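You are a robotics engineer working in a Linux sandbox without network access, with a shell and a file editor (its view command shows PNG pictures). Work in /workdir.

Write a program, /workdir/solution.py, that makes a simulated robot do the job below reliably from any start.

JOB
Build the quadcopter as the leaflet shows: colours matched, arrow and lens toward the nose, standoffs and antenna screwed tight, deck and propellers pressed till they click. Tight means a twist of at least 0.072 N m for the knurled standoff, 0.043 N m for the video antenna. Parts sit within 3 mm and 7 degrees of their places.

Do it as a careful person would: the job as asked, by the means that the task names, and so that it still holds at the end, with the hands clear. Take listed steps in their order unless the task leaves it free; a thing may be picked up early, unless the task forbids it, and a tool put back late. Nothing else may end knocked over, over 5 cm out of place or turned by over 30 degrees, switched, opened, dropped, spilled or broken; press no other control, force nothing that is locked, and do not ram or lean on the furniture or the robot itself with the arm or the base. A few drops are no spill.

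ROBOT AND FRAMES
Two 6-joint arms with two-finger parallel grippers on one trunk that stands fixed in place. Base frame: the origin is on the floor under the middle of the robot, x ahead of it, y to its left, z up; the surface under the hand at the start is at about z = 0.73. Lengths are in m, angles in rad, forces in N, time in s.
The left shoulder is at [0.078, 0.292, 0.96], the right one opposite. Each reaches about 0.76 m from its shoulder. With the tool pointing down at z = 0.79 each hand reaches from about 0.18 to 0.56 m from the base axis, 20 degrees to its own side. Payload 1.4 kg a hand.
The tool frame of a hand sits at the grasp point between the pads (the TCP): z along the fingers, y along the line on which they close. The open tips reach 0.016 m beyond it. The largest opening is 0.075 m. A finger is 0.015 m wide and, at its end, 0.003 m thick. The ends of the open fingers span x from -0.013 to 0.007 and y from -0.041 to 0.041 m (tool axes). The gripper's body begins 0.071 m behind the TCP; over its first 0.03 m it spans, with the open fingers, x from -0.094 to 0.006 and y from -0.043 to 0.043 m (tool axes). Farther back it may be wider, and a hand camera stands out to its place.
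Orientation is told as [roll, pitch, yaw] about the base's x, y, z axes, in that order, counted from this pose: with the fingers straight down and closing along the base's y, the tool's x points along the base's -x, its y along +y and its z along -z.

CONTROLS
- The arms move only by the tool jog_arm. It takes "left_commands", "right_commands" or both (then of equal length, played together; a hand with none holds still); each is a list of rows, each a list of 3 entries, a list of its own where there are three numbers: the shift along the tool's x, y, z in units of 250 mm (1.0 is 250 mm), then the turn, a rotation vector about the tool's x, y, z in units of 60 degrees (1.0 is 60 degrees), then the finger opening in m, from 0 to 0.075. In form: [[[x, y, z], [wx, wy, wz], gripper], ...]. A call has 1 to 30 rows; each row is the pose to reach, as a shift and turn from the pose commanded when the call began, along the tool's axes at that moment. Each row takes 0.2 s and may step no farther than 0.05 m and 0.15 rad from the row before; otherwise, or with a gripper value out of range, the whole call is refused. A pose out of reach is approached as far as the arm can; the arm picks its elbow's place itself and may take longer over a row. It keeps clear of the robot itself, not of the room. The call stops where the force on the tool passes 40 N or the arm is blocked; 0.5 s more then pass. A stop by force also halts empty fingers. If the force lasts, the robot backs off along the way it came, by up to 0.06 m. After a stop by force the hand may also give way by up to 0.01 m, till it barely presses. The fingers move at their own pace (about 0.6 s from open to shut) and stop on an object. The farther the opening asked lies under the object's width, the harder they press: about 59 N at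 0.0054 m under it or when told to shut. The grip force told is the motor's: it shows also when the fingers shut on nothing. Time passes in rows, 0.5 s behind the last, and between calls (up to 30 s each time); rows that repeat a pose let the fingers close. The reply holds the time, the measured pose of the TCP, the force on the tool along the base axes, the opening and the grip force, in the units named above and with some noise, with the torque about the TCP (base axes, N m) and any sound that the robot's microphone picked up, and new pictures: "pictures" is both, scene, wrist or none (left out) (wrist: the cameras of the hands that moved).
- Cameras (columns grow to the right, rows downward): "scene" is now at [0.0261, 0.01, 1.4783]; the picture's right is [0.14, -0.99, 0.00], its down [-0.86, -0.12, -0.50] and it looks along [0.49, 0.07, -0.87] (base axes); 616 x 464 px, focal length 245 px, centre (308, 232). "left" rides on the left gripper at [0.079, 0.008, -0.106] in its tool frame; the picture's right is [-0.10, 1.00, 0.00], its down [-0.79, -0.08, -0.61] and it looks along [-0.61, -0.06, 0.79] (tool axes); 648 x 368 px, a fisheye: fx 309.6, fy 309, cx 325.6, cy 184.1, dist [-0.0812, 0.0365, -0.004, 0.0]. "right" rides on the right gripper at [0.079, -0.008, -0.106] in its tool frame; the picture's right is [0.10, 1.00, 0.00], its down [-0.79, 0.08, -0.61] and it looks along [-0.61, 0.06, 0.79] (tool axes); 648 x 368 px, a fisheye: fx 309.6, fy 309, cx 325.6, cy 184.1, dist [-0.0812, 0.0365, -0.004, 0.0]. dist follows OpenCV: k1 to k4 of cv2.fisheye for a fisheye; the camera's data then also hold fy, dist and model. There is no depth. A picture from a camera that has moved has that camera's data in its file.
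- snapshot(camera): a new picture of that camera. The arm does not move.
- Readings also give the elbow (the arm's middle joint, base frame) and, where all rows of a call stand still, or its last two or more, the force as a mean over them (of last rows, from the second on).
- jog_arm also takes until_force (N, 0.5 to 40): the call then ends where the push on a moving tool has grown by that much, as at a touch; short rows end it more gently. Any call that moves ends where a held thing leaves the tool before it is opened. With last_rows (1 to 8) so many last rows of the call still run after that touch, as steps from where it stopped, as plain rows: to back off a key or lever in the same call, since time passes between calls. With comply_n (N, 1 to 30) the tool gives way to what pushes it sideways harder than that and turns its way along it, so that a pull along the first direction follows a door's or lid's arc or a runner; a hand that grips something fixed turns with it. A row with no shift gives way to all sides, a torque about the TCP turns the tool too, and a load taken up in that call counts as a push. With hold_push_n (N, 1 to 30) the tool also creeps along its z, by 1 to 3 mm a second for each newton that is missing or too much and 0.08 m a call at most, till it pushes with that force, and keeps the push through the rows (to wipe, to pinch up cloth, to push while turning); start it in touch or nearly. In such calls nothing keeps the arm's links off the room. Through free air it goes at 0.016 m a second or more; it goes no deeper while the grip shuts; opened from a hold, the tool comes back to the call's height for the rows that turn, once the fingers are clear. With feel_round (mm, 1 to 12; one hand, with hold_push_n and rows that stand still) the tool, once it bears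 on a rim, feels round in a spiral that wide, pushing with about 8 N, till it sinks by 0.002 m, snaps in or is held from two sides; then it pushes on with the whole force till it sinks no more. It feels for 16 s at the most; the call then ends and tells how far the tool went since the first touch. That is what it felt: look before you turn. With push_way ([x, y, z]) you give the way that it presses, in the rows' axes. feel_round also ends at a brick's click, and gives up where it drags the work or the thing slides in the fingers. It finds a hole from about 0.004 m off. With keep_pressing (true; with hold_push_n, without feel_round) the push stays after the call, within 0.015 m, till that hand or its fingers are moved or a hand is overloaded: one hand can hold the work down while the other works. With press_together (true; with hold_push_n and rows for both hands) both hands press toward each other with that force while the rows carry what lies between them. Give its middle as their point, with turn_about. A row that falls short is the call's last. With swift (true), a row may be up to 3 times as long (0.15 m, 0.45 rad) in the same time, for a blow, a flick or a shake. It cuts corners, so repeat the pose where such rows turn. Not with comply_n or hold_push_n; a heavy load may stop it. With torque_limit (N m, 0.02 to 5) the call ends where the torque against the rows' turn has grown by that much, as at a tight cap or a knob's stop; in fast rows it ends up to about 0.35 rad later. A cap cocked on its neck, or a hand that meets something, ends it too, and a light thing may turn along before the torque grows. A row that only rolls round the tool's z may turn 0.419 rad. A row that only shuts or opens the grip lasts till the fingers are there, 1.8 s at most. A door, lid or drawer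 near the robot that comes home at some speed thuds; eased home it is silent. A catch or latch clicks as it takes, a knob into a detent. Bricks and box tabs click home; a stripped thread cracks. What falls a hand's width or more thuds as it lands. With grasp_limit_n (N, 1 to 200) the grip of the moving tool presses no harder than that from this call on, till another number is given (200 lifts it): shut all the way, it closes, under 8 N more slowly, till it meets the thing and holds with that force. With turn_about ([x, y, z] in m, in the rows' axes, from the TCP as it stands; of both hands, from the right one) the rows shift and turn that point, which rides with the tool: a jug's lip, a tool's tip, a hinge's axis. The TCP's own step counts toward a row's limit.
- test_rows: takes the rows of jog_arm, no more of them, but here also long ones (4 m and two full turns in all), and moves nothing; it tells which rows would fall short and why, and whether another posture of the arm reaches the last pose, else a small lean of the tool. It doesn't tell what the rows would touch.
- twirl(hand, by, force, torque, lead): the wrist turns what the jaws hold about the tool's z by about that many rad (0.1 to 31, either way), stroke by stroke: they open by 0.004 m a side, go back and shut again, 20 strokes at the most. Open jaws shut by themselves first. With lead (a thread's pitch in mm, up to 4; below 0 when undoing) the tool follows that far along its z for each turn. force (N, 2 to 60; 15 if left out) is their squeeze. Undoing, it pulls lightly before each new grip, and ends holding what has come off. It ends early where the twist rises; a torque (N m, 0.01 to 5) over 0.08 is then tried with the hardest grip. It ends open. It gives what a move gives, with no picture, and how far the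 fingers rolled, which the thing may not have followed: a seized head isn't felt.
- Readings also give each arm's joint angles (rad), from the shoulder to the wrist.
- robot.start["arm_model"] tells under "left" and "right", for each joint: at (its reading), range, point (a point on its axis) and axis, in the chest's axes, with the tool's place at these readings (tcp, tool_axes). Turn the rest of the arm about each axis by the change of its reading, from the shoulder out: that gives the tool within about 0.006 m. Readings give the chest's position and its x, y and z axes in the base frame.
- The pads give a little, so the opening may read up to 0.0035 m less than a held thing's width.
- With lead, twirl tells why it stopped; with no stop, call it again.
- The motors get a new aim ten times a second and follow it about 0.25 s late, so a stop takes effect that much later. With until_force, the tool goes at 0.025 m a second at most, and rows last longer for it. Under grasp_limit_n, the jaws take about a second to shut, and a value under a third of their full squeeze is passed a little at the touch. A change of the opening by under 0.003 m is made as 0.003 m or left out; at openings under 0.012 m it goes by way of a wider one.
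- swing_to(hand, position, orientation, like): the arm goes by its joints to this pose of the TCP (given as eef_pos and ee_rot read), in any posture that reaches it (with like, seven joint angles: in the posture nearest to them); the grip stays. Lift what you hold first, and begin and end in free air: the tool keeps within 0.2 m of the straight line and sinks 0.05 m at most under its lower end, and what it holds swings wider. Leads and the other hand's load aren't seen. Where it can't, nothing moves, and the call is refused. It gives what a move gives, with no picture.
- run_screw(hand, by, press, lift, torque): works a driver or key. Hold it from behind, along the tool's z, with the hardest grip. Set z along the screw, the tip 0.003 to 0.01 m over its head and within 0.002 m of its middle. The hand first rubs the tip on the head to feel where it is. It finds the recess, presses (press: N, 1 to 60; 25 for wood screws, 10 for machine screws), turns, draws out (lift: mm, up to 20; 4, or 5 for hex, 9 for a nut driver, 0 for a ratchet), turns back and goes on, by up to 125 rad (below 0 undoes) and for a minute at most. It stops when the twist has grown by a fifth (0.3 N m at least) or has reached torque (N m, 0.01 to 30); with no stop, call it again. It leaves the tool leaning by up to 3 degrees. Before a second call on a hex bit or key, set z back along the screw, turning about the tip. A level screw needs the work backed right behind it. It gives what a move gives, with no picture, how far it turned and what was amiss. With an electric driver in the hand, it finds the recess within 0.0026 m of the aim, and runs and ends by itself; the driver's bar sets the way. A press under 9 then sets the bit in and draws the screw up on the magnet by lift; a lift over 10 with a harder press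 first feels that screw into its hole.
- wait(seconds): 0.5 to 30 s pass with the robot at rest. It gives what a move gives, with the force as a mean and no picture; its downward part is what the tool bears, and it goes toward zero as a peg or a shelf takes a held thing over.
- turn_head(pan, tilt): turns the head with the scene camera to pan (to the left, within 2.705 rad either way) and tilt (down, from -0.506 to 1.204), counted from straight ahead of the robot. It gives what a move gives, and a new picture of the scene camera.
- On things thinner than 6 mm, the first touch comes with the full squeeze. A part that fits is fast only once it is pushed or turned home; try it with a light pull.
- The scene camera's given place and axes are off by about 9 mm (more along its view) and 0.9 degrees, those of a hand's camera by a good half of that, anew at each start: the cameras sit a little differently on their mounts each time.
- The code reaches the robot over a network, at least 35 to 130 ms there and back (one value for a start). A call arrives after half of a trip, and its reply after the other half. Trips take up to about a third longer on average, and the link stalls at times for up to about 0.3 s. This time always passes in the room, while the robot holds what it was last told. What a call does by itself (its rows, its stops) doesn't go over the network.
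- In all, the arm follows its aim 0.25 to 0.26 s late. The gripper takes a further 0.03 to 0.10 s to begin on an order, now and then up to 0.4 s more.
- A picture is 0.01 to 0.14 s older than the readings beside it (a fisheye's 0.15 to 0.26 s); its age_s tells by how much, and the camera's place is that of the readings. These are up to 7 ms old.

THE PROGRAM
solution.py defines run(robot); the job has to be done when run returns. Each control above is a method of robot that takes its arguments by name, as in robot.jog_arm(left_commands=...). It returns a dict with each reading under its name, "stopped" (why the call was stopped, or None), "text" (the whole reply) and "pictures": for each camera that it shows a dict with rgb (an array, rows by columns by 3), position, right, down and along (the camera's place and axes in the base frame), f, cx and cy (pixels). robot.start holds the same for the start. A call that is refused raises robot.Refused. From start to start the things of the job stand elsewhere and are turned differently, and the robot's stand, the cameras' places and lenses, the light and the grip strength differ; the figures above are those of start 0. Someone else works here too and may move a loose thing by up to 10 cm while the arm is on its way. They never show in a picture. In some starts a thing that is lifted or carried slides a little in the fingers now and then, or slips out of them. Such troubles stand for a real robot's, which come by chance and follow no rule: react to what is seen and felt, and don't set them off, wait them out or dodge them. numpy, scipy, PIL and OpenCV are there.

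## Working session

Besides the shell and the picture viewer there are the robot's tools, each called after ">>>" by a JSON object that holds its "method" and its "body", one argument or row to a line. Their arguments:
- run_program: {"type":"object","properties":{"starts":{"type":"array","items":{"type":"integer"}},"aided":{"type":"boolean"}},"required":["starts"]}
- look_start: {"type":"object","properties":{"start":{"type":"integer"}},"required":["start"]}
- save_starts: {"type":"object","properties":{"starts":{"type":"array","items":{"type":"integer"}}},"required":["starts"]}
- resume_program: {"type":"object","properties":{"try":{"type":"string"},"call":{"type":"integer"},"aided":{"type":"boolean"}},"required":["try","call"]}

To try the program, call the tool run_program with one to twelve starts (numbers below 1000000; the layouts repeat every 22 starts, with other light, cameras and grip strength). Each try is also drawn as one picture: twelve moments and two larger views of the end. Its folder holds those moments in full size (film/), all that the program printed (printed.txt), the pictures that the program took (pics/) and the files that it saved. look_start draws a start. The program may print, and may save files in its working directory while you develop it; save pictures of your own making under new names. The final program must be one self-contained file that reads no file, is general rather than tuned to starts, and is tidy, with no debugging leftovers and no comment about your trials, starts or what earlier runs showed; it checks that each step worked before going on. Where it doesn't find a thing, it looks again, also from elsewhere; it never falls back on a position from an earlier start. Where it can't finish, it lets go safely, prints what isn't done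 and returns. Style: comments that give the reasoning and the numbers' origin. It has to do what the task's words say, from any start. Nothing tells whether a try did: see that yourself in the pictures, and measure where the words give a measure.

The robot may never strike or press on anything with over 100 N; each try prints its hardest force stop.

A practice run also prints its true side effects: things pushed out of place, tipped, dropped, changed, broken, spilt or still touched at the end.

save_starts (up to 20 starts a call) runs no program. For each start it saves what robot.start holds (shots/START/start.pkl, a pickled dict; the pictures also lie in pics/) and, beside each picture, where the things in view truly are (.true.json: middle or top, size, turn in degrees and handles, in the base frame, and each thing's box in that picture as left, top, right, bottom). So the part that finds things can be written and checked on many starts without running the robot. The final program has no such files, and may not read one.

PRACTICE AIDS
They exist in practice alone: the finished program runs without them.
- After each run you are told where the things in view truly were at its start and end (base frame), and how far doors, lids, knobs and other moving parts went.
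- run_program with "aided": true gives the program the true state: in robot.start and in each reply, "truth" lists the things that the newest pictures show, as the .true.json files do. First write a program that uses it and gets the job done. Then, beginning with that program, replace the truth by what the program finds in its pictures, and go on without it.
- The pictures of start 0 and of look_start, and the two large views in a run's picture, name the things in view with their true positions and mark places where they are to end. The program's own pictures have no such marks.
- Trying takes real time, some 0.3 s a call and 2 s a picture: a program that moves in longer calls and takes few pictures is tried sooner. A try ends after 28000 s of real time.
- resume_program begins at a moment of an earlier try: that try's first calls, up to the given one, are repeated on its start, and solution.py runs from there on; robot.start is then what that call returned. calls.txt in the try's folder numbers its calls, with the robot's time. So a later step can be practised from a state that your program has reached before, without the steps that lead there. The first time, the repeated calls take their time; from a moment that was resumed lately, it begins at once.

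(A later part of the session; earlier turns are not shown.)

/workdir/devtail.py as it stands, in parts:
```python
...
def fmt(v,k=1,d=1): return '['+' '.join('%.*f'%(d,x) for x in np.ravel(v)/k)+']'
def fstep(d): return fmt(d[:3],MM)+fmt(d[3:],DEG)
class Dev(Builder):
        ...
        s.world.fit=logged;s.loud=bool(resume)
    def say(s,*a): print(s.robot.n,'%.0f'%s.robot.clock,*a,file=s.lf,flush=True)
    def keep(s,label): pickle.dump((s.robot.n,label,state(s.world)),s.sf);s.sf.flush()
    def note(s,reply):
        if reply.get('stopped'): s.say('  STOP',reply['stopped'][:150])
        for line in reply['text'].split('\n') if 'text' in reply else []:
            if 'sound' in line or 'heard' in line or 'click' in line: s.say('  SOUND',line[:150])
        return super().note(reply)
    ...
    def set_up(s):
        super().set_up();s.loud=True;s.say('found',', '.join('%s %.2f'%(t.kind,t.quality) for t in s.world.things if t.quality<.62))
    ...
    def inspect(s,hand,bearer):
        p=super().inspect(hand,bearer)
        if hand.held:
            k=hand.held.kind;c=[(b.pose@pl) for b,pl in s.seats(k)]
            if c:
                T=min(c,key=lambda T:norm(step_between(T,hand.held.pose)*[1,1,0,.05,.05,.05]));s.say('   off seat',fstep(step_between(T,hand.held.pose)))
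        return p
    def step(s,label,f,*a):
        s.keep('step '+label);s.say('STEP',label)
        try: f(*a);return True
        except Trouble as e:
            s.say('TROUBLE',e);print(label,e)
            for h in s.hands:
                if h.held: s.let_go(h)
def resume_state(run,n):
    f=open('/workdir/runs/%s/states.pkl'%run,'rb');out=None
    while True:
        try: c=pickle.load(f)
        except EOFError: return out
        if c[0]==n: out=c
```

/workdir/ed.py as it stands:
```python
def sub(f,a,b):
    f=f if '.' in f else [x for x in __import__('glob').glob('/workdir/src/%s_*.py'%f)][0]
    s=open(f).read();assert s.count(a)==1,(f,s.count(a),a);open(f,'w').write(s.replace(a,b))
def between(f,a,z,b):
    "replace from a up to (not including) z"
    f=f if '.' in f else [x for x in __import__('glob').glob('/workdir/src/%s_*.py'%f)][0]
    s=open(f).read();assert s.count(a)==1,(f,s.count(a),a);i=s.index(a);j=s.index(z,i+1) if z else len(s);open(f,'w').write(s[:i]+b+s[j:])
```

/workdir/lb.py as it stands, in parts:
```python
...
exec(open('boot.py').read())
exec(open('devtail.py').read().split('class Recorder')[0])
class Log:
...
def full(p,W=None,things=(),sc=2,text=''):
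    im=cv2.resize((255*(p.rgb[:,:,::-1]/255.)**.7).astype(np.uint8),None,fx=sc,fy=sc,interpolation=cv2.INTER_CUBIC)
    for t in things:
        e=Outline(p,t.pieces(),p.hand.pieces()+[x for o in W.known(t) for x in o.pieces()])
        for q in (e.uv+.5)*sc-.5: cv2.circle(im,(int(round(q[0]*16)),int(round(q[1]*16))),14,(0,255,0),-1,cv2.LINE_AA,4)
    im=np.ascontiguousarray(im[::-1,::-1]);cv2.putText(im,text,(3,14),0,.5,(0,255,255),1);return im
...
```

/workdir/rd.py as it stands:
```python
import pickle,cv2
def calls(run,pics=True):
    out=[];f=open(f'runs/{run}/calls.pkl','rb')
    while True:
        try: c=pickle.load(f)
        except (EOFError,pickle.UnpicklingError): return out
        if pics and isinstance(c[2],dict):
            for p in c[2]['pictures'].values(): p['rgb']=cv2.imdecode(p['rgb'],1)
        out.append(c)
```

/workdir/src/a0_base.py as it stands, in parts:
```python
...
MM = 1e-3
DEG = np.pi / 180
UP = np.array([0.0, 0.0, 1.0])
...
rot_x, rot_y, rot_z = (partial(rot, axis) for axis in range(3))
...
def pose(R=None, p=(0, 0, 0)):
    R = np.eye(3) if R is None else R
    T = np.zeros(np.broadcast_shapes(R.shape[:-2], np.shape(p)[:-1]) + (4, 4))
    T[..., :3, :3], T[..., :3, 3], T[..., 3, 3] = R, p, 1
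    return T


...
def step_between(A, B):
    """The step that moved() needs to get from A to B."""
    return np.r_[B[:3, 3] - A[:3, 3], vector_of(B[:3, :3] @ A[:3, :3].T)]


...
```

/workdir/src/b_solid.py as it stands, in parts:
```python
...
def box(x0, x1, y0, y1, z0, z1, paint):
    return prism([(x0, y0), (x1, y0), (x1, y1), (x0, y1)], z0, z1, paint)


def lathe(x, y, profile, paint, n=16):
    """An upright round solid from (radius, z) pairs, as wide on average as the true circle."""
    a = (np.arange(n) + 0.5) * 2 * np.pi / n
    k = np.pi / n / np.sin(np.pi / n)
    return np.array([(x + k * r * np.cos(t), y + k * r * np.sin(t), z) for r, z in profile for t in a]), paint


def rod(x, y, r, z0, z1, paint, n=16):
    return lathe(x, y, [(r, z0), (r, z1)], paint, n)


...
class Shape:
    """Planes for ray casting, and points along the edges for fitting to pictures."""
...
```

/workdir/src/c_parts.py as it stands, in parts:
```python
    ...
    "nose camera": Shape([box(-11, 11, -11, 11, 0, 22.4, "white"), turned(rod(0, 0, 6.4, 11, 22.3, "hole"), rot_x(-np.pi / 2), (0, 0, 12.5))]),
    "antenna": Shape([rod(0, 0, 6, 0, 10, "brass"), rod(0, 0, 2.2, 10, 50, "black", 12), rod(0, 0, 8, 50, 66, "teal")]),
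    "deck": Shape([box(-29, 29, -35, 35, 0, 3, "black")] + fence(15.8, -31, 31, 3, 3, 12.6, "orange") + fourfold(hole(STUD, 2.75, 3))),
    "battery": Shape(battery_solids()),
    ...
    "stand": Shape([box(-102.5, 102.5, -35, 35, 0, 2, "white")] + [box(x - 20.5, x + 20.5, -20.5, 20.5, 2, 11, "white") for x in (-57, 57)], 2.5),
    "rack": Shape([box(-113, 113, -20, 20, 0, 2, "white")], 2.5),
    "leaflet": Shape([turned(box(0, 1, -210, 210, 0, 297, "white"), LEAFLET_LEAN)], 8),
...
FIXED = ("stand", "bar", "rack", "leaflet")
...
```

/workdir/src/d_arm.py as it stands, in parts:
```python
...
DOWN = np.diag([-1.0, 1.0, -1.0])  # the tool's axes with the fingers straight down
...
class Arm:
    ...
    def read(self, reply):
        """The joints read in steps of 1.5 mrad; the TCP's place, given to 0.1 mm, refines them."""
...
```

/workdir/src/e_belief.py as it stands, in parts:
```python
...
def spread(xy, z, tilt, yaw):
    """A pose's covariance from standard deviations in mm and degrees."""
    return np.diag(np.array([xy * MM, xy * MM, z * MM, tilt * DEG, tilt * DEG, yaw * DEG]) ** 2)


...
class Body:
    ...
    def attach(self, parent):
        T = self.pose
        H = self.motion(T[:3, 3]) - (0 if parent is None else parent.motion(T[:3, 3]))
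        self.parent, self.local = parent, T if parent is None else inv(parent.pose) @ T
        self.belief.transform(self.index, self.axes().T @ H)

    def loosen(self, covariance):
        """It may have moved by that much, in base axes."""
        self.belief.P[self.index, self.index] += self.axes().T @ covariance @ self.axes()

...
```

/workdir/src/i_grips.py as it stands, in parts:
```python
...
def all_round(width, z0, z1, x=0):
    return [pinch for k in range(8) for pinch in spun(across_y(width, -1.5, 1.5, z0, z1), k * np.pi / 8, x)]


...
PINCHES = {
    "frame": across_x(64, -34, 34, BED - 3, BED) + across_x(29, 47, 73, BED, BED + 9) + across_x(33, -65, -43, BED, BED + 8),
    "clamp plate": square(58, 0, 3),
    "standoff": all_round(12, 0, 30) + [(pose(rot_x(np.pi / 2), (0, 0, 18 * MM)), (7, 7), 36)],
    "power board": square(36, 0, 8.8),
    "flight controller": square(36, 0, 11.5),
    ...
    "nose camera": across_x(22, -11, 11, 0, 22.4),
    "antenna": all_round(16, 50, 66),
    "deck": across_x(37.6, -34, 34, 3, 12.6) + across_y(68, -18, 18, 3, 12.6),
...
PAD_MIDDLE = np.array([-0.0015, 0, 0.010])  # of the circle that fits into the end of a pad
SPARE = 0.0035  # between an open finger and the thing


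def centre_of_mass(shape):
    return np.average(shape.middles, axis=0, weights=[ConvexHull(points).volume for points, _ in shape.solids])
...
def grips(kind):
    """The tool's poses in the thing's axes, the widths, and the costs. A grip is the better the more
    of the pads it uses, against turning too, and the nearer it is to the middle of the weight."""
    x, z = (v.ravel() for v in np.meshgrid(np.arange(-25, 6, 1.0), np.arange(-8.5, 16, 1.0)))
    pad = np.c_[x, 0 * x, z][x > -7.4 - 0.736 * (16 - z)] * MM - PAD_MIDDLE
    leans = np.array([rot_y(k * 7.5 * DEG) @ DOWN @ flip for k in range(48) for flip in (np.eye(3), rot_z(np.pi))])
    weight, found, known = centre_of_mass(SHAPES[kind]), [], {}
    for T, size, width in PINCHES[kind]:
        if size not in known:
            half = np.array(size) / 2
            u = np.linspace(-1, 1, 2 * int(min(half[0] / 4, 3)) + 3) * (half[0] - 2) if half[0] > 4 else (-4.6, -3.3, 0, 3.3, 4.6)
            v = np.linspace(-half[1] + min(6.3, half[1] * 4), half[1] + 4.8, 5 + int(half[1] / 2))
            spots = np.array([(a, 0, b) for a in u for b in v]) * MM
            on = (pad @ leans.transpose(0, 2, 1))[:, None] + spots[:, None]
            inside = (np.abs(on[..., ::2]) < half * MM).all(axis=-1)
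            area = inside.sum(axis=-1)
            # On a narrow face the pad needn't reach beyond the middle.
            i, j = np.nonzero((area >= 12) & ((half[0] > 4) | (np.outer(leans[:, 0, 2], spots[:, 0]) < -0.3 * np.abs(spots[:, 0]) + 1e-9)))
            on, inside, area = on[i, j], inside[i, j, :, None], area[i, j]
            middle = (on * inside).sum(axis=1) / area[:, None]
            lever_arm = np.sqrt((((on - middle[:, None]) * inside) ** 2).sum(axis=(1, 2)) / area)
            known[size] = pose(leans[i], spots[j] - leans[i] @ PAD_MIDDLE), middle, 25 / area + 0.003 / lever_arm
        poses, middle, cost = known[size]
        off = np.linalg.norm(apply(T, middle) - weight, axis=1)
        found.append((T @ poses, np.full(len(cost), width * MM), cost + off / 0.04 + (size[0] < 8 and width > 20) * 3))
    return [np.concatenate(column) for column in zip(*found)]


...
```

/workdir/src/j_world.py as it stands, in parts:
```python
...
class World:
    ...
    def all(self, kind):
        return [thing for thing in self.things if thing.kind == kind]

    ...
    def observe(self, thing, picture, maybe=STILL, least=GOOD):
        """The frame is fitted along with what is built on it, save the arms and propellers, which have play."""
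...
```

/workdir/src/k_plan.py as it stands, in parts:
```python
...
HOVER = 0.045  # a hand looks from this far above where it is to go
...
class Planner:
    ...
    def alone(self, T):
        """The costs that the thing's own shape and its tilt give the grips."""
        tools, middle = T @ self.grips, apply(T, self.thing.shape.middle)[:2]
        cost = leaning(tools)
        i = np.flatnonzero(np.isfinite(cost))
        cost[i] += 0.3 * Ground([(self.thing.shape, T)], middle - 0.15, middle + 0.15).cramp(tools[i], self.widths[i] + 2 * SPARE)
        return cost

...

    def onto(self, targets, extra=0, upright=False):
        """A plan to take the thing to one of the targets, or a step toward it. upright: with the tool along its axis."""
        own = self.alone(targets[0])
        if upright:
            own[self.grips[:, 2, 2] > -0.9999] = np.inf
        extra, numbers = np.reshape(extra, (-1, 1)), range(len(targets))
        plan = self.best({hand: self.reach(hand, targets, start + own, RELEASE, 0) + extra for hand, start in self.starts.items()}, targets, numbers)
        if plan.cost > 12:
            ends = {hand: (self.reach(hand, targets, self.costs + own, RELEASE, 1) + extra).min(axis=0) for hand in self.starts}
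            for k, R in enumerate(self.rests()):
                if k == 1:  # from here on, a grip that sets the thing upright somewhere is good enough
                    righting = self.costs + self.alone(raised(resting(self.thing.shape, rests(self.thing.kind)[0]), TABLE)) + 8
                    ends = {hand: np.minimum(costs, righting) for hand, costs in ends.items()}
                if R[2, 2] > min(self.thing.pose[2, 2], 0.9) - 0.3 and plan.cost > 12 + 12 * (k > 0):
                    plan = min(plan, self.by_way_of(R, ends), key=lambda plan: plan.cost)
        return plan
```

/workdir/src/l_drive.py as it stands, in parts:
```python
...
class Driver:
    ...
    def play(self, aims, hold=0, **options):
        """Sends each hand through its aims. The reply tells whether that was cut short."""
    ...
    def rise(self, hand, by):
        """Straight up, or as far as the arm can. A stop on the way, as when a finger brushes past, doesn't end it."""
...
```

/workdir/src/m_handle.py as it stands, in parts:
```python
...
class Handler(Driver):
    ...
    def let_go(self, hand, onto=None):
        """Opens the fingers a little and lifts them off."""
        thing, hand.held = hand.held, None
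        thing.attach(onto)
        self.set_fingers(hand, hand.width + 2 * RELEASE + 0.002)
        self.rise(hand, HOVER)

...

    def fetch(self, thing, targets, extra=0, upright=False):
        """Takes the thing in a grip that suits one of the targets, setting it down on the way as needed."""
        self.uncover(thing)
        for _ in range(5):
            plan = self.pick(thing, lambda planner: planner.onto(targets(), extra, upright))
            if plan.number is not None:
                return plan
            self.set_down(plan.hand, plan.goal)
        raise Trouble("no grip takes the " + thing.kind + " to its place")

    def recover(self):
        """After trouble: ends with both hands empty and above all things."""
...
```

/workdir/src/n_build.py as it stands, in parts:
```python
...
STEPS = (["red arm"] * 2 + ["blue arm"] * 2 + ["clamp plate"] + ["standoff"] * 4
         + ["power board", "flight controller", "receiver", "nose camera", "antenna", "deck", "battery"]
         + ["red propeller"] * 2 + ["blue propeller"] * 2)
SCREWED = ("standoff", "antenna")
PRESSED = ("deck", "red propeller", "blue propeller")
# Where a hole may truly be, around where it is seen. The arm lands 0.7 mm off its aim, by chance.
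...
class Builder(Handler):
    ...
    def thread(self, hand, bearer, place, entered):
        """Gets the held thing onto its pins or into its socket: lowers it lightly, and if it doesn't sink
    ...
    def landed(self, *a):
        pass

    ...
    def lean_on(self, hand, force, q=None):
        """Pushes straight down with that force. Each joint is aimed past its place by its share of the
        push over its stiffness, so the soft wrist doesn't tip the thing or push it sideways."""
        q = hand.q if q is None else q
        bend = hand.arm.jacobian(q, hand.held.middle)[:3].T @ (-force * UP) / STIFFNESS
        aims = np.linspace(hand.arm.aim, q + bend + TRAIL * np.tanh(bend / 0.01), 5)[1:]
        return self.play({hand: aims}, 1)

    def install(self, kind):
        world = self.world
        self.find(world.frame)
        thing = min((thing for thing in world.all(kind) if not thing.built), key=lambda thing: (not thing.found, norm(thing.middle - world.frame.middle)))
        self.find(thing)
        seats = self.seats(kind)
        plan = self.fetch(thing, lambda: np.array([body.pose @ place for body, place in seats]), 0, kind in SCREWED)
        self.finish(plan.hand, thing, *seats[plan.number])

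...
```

View /workdir/v/a.png

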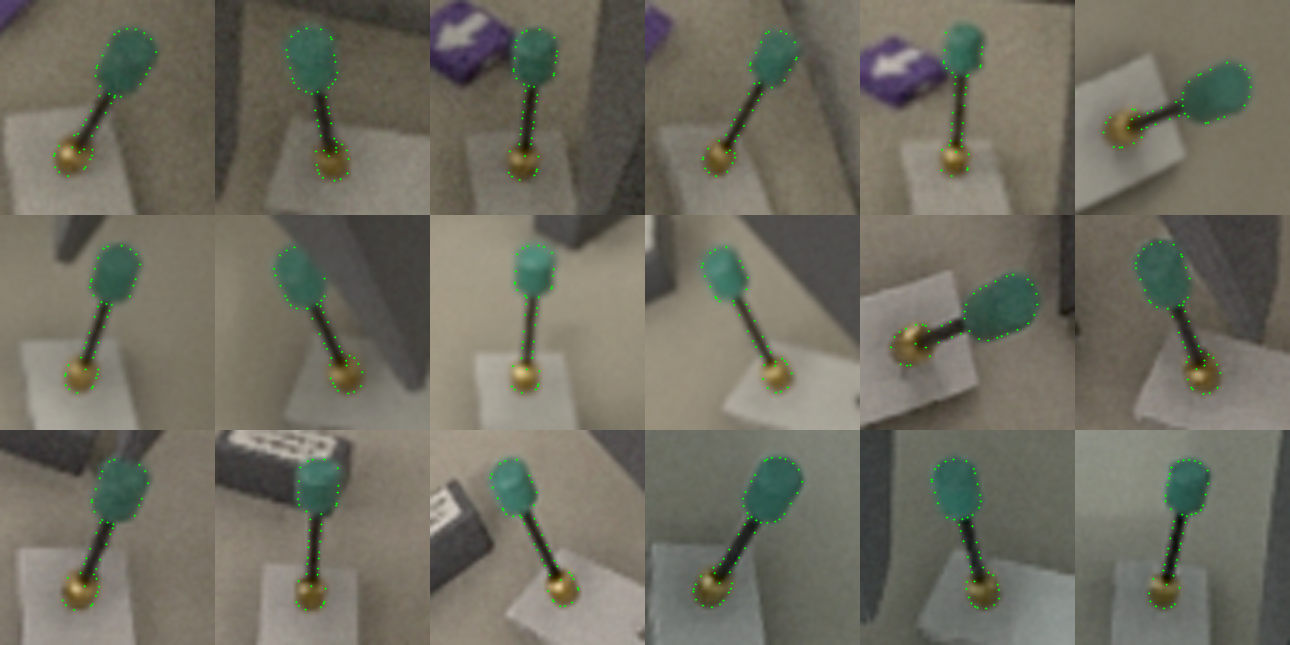

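```bash
cd /workdir && ./py - <<'EOF'
from ed import *
between('c','    "antenna": Shape','    "deck": Shape','''    "antenna": Shape([lathe(0, 0, [(6, 0), (6, 8), (3.3, 10.7)], "brass"), rod(0, 0, 2.25, 10.7, 54.3, "black", 12),
                      lathe(0, 0, [(6, 54.3), (7.5, 55.8), (7.5, 70.8), (6, 72.3)], "teal")]),
''')
sub('c','''box(-113, 113, -20, 20, 0, 2, "white")], 2.5)''','''box(-113, 113, -20, 20, 0, 2, "white")] + [rod(46 * k, 0, 1.5, 2, 8, "white", 6) for k in range(-2, 3)], 2.5)''')
sub('i','all_round(16, 50, 66)','all_round(15, 55.8, 70.8)')
sub('i','''SPARE = 0.0035  # between an open finger and the thing
''','''SPARE = 0.0035  # between an open finger and the thing
# What is screwed is held from straight above, with the fingertips at this height (mm): on a standoff, over the plate's pins.
SCREWED = {"standoff": 24.3, "antenna": 58}
''')
sub('i','''    return [np.concatenate(column) for column in zip(*found)]
''','''    if kind in SCREWED:
        poses = pose(rot_z(np.arange(24) * 15 * DEG) @ DOWN, (0, 0, (SCREWED[kind] + 16) * MM))
        found.append((poses, np.full(24, PINCHES[kind][0][2] * MM), np.full(24, 2.0)))
    return [np.concatenate(column) for column in zip(*found)]
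''')
sub('k','''    def onto(self, targets, extra=0, upright=False):
        """A plan to take the thing to one of the targets, or a step toward it. upright: with the tool along its axis."""
        own = self.alone(targets[0])
        if upright:
            own[self.grips[:, 2, 2] > -0.9999] = np.inf
''','''    def onto(self, targets, extra=0):
        """A plan to take the thing to one of the targets, or a step toward it."""
        own = self.alone(targets[0])
        if self.thing.kind in SCREWED:
            own[:-24] = np.inf
''')
sub('m','def fetch(self, thing, targets, extra=0, upright=False):','def fetch(self, thing, targets):')
sub('m','planner.onto(targets(), extra, upright)','planner.onto(targets())')
sub('n',', 0, kind in SCREWED)',')')
sub('n','SCREWED = ("standoff", "antenna")\n','')
s=open('devtail.py').read()
i=s.index('    def step(s,label');j=s.index('def resume_state')
s=s[:i]+'''    def landed(s,hop,aim,landed,lead): s.say('   hop',hop,'aim',fmt(aim,MM),'landed',fmt(landed-lead*UP,MM))
    def lower(s,hand,seat):
        z=super().lower(hand,seat);s.say('   lowered %.1f'%(z/MM),'F',fmt(hand.arm.force));return z
    def approve(s,hand,thing,bearer,place):
        sight=s.sight
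        def logged(t,p):
            sight(t,p)
            if t is thing: m=pose(None,t.shape.middle);s.say('   sits',fstep(step_between(bearer.pose@place@m,t.pose@m)))
        s.sight=logged
        try: super().approve(hand,thing,bearer,place)
        finally: del s.sight
    def look_at(s,at): s.say(' look_at',fmt(at,MM,0));s.loud=False;super().look_at(at);s.loud=True;s.missing()
    def look_everywhere(s,*a): s.say(' look_everywhere');s.keep('everywhere');s.loud=False;super().look_everywhere(*a);s.loud=True;s.missing()
    def missing(s): s.say(' missing',[t.kind for t in s.world.things if not t.found]);s.keep('reviewed')
    def step(s,label,f,*a,tries=3):
        for k in range(tries):
            s.keep('step '+label);s.say('STEP',label)
            try:
                if k: s.recover()
                f(*a);return True
            except Trouble as e: s.say('TROUBLE',e)
            except Exception: s.say('CRASH',traceback.format_exc())
        print('failed',label)
        try: s.recover()
        except Exception: s.say('CRASH',traceback.format_exc())
'''+s[j:]
s=s.replace("print(s.robot.n,'%.0f'","print(s.robot.n,'%.0f'")
open('devtail.py','w').write(s)
EOF
cat > ex.py <<'EOF'
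def extra(r): return ' / '.join(l for l in r['text'].split('\n') if not l.startswith(('left_','right_','chest','head','clock')))[:700]+str([k for k in r if not k.startswith(('left_','right_','chest','head','clock','text','pictures','stopped','short'))])
class Ex(Dev):
    def finish(s,hand,thing,bearer,place):
        k=thing.kind;n=sum(t.built for t in s.world.all(k))
        if k not in SCREWED and k not in PRESSED: return super().finish(hand,thing,bearer,place)
        s.HOPS=4;ok=s.thread(hand,bearer,place,0.0015);del s.HOPS;s.keep('threaded')
        z=lambda:fstep(step_between(bearer.pose@place,thing.pose))
        s.inspect(hand,bearer)
        q=hand.q
        if k in SCREWED:
            s.lean_on(hand,5,q);s.say('  lean 5',z(),fmt(hand.arm.force));s.inspect(hand,bearer)
            s.play({hand:[q]},1);s.keep('twirl')
            thing.attach(bearer);hand.held=None
            for by in ([3,6,12],[12,12],[25],[25])[n] if k=='standoff' else [6,12]:
                q0=hand.q;p0=hand.pose
                r=s.note(s.robot.twirl(hand=hand.name,by=by,force=15,torque=.09 if k=='standoff' else .06,lead=(.7,1.5)[s.v//2%2]));hand.arm.aim=hand.arm.q.copy();hand.arm.astray=True;hand.arm.opening=hand.gap
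                s.say('  twirl',by,extra(r),'hand',fstep(step_between(p0,hand.pose)),fmt(q0,1,2),fmt(hand.q,1,2))
                thing.loosen(spread(.5,2,1,1));p=s.inspect(hand,bearer);s.world.observe(thing,p);s.say('  now',z())
            s.rise(hand,HOVER)
        else:
            for F in (6,12,18,24,30):
                if (s.v//2+n)%2: r=s.play({hand:[hand.arm.aim]},9,hold_push_n=F,push_way=(-hand.pose[2,:3]).tolist());hand.arm.aim=hand.arm.q.copy();hand.arm.astray=True
                else: r=s.lean_on(hand,F,q)
                s.say('  press',F,z(),'F',fmt(hand.arm.force),fmt(hand.arm.torque,1,2),'dq',fmt(hand.q-q,MM),'lag',fmt(hand.arm.aim-hand.q,MM),extra(r))
                if 'click' in r['text'] or r['stopped']: break
            s.inspect(hand,bearer)
            if not hand.arm.astray: s.play({hand:[q]},1)
            s.let_go(hand,bearer)
        try: s.approve(hand,thing,bearer,place)
        finally: thing.built=thing.found=True
def run(robot):
    D=Ex(robot);D.set_up();W=D.world
    D.v=v=VAR.get(round(robot.start['left_eef_pos'][0]*1e4),0);D.say('variant',v)
    for t in W.things:
        if not t.found and t.kind not in FIXED: D.step('find '+t.kind,D.find,t,tries=1)
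    D.step('frame',D.place_frame)
    for k in STEPS[:5]+(STEPS[5:9]+STEPS[14:16] if v%2 else STEPS[9:14]+STEPS[16:]):
        if D.robot.clock<900: D.step(k,D.install,k,tries=2)
EOF
./py - <<'EOF' >> ex.py
from rd import calls
print('VAR=',{round(calls('009_start%d'%s,False)[0][2]['left_eef_pos'][0]*1e4):v for s,v in ((44,0),(57,1),(46,2),(58,3),(61,4),(45,5),(49,6),(60,7))})
EOF
tail -1 ex.py; ./mk; (./py mock.py 48 45 46 > v/o1.txt 2>&1) & (./py mock.py 49 60 61 > v/o2.txt 2>&1); wait; cat v/o1.txt v/o2.txt
```

```text
VAR= {3182: 0, 3745: 1, 3098: 2, 3058: 3, 3276: 4, 2691: 5, 3005: 6, 3516: 7}
48 cpu 57 robot 627 307 61 frame:r30/7> l0/2 site [0.44 0.16] -20 | arm:l25/8 | arm:l0/3 | arm:l43/10 | arm:l30/11> l0/3 | plate:r0/10> l0/3 | stand:r45/15> l0/3 | stand:r0/19> r37/12> l0/3 | stand:l88/inf TROUBLE no grip fits the standoff | stand:l88/inf TROUBLE no grip fits the standoff | board:l8/3 | contr:r30/4 | recei:l15/2 | camer:r0/6> l7/2 | anten:r26/9> l0/3 | deck:r30/3 | batte:r52/8 | prope:l8/4 | prope:l7/4 | prope:l7/3 | prope:l0/inf TROUBLE no grip fits the blue propeller
45 cpu 44 robot 619 308 59 frame:l0/2 site [ 0.3  -0.04] 100 | arm:r8/3 | arm:l0/3 | arm:l8/3 | arm:l9/6 | plate:r22/8 | stand:l45/13> l0/3 | stand:r23/21> r37/11> r0/3 | stand:r45/13> r0/3 | stand:r7/20> r37/12> l0/3 | board:r8/5 | contr:r7/5 | recei:r5/2 | camer:l0/inf TROUBLE no grip fits the nose camera | anten:r2/3 | deck:r7/2 | batte:r7/2 | prope:l8/3 | prope:l15/5 | prope:l7/3 | prope:l30/5
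46 cpu 44 robot 694 345 67 frame:l8/6> r0/2 site [ 0.35 -0.03] -50 | arm:l0/3 | arm:r7/3 | arm:r1/3 | arm:l22/4 | plate:r14/3 | stand:r45/14> l0/3 | stand:r0/19> r37/12> l0/3 | stand:r45/14> r0/3 | stand:r30/24> r37/12> r0/3 | board:l15/4 | contr:r0/3 | recei:l19/3 | camer:r8/2 | anten:r28/9> r0/3 | deck:r8/6 | batte:r7/2 | prope:r22/4 | prope:l15/6 | prope:l7/3 | prope:l7/5
49 cpu 60 robot 710 359 73 frame:l0/2 site [ 0.34 -0.01] 40 | arm:l0/3 | arm:l20/6 | arm:r37/6 | arm:l17/8 | plate:l0/3 | stand:r15/20> r37/12> l0/3 | stand:r10/20> r37/12> l0/3 | stand:r8/20> r37/12> r0/3 | stand:r8/20> r37/12> r0/3 | board:l22/6 | contr:r7/3 | recei:r15/2 | camer:r30/8> r7/2 | anten:r28/10> r0/3 | deck:r7/2 | batte:r8/2 | prope:r15/4 | prope:l30/5 | prope:l22/5 | prope:l15/4
60 cpu 49 robot 672 344 71 frame:l0/5> r0/2 site [ 0.32 -0.01] -80 | arm:l15/3 | arm:l22/5 | arm:l23/4 | arm:l0/3 | plate:r15/7 | stand:r23/22> l45/15> l0/2 | stand:r8/21> r37/13> l0/3 | stand:r7/22> r45/17> l0/3 | stand:r15/26> l45/15> l0/2 | board:l7/5 | contr:r1/3 | recei:r6/2 | camer:l0/inf TROUBLE no grip fits the nose camera | anten:r12/9> r0/3 | deck:r8/2 | batte:l15/2 | prope:l7/3 | prope:l52/13 | prope:l30/5 | prope:l7/3
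Traceback (most recent call last):
  File "/workdir/mock.py", line 55, in <module>
    elif any(t.found and not t.built for t in W.all(step)): B.install(step)
                                                            ~~~~~~~~~^^^^^^
  File "/workdir/src/n_build.py", line 108, in install
    plan = self.fetch(thing, lambda: np.array([body.pose @ place for body, place in seats]))
  File "/workdir/src/m_handle.py", line 116, in fetch
    plan = self.pick(thing, lambda planner: planner.onto(targets()))
  File "/workdir/mock.py", line 43, in pick
    return super().pick(thing,w)
           ~~~~~~~~~~~~^^^^^^^^^
  File "/workdir/src/m_handle.py", line 58, in pick
    plan = self.approach(thing, weigh)
  File "/workdir/src/m_handle.py", line 50, in approach
    self.travel(hand, raised(thing.pose @ plan.grip, HOVER))
    ~~~~~~~~~~~^^^^^^^^^^^^^^^^^^^^^^^^^^^^^^^^^^^^^^^^^^^^^
  File "/workdir/src/l_drive.py", line 126, in travel
    self.move({hand: self.route(hand, goal)})
    ~~~~~~~~~^^^^^^^^^^^^^^^^^^^^^^^^^^^^^^^^
  File "/workdir/src/l_drive.py", line 63, in move
    reply = self.play({hand: hand.arm.aims_along(path) for hand, path in paths.items()}, hold, **options)
  File "/workdir/src/l_drive.py", line 51, in play
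    reply = self.note(self.robot.jog_arm(**commands, **options))
                      ~~~~~~~~~~~~~~~~~~^^^^^^^^^^^^^^^^^^^^^^^
  File "/workdir/mock.py", line 23, in jog_arm
    assert (a.q>JOINT_LOW).all() and (a.q<JOINT_HIGH).all(),a.q
           ^^^^^^^^^^^^^^^^^^^^^^^^^^^^^^^^^^^^^^^^^^^^^^^^
AssertionError: [0.27 0.4  2.2  0.94 2.14 2.07]
```

```bash
cd /workdir && ls && wc -l src/*.py && cat ex.py
```

```text
__pycache__
boot.py
crop.py
dev.py
devtail.py
ed.py
ex.py
ex1.py
ex2.py
ex3.py
ex4.py
fing.py
fitp.py
geo.py
grid.py
kerr.py
kin0.py
lb.py
learn.py
learn2.py
lib0.py
lst.py
meas.py
mk
mo.py
mock.py
mont.py
pics
py
rd.py
rec.py
runs
shots
sites.py
solution.py
src
src_bak1
src_bak2
start0
t.py
t2.py
t3.py
t4.py
tm.py
v
    97 src/a0_base.py
    31 src/aa_paint.py
   100 src/b_solid.py
   137 src/c_parts.py
   131 src/d_arm.py
   183 src/e_belief.py
   267 src/f_see.py
   152 src/g_find.py
   122 src/h_ground.py
    99 src/i_grips.py
   258 src/j_world.py
   207 src/k_plan.py
   159 src/l_drive.py
   192 src/m_handle.py
   134 src/n_build.py
  2269 total
def extra(r): return ' / '.join(l for l in r['text'].split('\n') if not l.startswith(('left_','right_','chest','head','clock')))[:700]+str([k for k in r if not k.startswith(('left_','right_','chest','head','clock','text','pictures','stopped','short'))])
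class Ex(Dev):
    def finish(s,hand,thing,bearer,place):
        k=thing.kind;n=sum(t.built for t in s.world.all(k))
        if k not in SCREWED and k not in PRESSED: return super().finish(hand,thing,bearer,place)
        s.HOPS=4;ok=s.thread(hand,bearer,place,0.0015);del s.HOPS;s.keep('threaded')
        z=lambda:fstep(step_between(bearer.pose@place,thing.pose))
        s.inspect(hand,bearer)
        q=hand.q
        if k in SCREWED:
            s.lean_on(hand,5,q);s.say('  lean 5',z(),fmt(hand.arm.force));s.inspect(hand,bearer)
            s.play({hand:[q]},1);s.keep('twirl')
            thing.attach(bearer);hand.held=None
            for by in ([3,6,12],[12,12],[25],[25])[n] if k=='standoff' else [6,12]:
                q0=hand.q;p0=hand.pose
                r=s.note(s.robot.twirl(hand=hand.name,by=by,force=15,torque=.09 if k=='standoff' else .06,lead=(.7,1.5)[s.v//2%2]));hand.arm.aim=hand.arm.q.copy();hand.arm.astray=True;hand.arm.opening=hand.gap
                s.say('  twirl',by,extra(r),'hand',fstep(step_between(p0,hand.pose)),fmt(q0,1,2),fmt(hand.q,1,2))
                thing.loosen(spread(.5,2,1,1));p=s.inspect(hand,bearer);s.world.observe(thing,p);s.say('  now',z())
            s.rise(hand,HOVER)
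        else:
            for F in (6,12,18,24,30):
                if (s.v//2+n)%2: r=s.play({hand:[hand.arm.aim]},9,hold_push_n=F,push_way=(-hand.pose[2,:3]).tolist());hand.arm.aim=hand.arm.q.copy();hand.arm.astray=True
                else: r=s.lean_on(hand,F,q)
                s.say('  press',F,z(),'F',fmt(hand.arm.force),fmt(hand.arm.torque,1,2),'dq',fmt(hand.q-q,MM),'lag',fmt(hand.arm.aim-hand.q,MM),extra(r))
                if 'click' in r['text'] or r['stopped']: break
            s.inspect(hand,bearer)
            if not hand.arm.astray: s.play({hand:[q]},1)
            s.let_go(hand,bearer)
        try: s.approve(hand,thing,bearer,place)
        finally: thing.built=thing.found=True
def run(robot):
    D=Ex(robot);D.set_up();W=D.world
    D.v=v=VAR.get(round(robot.start['left_eef_pos'][0]*1e4),0);D.say('variant',v)
    for t in W.things:
        if not t.found and t.kind not in FIXED: D.step('find '+t.kind,D.find,t,tries=1)
    D.step('frame',D.place_frame)
    for k in STEPS[:5]+(STEPS[5:9]+STEPS[14:16] if v%2 else STEPS[9:14]+STEPS[16:]):
        if D.robot.clock<900: D.step(k,D.install,k,tries=2)
VAR= {3182: 0, 3745: 1, 3098: 2, 3058: 3, 3276: 4, 2691: 5, 3005: 6, 3516: 7}
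```

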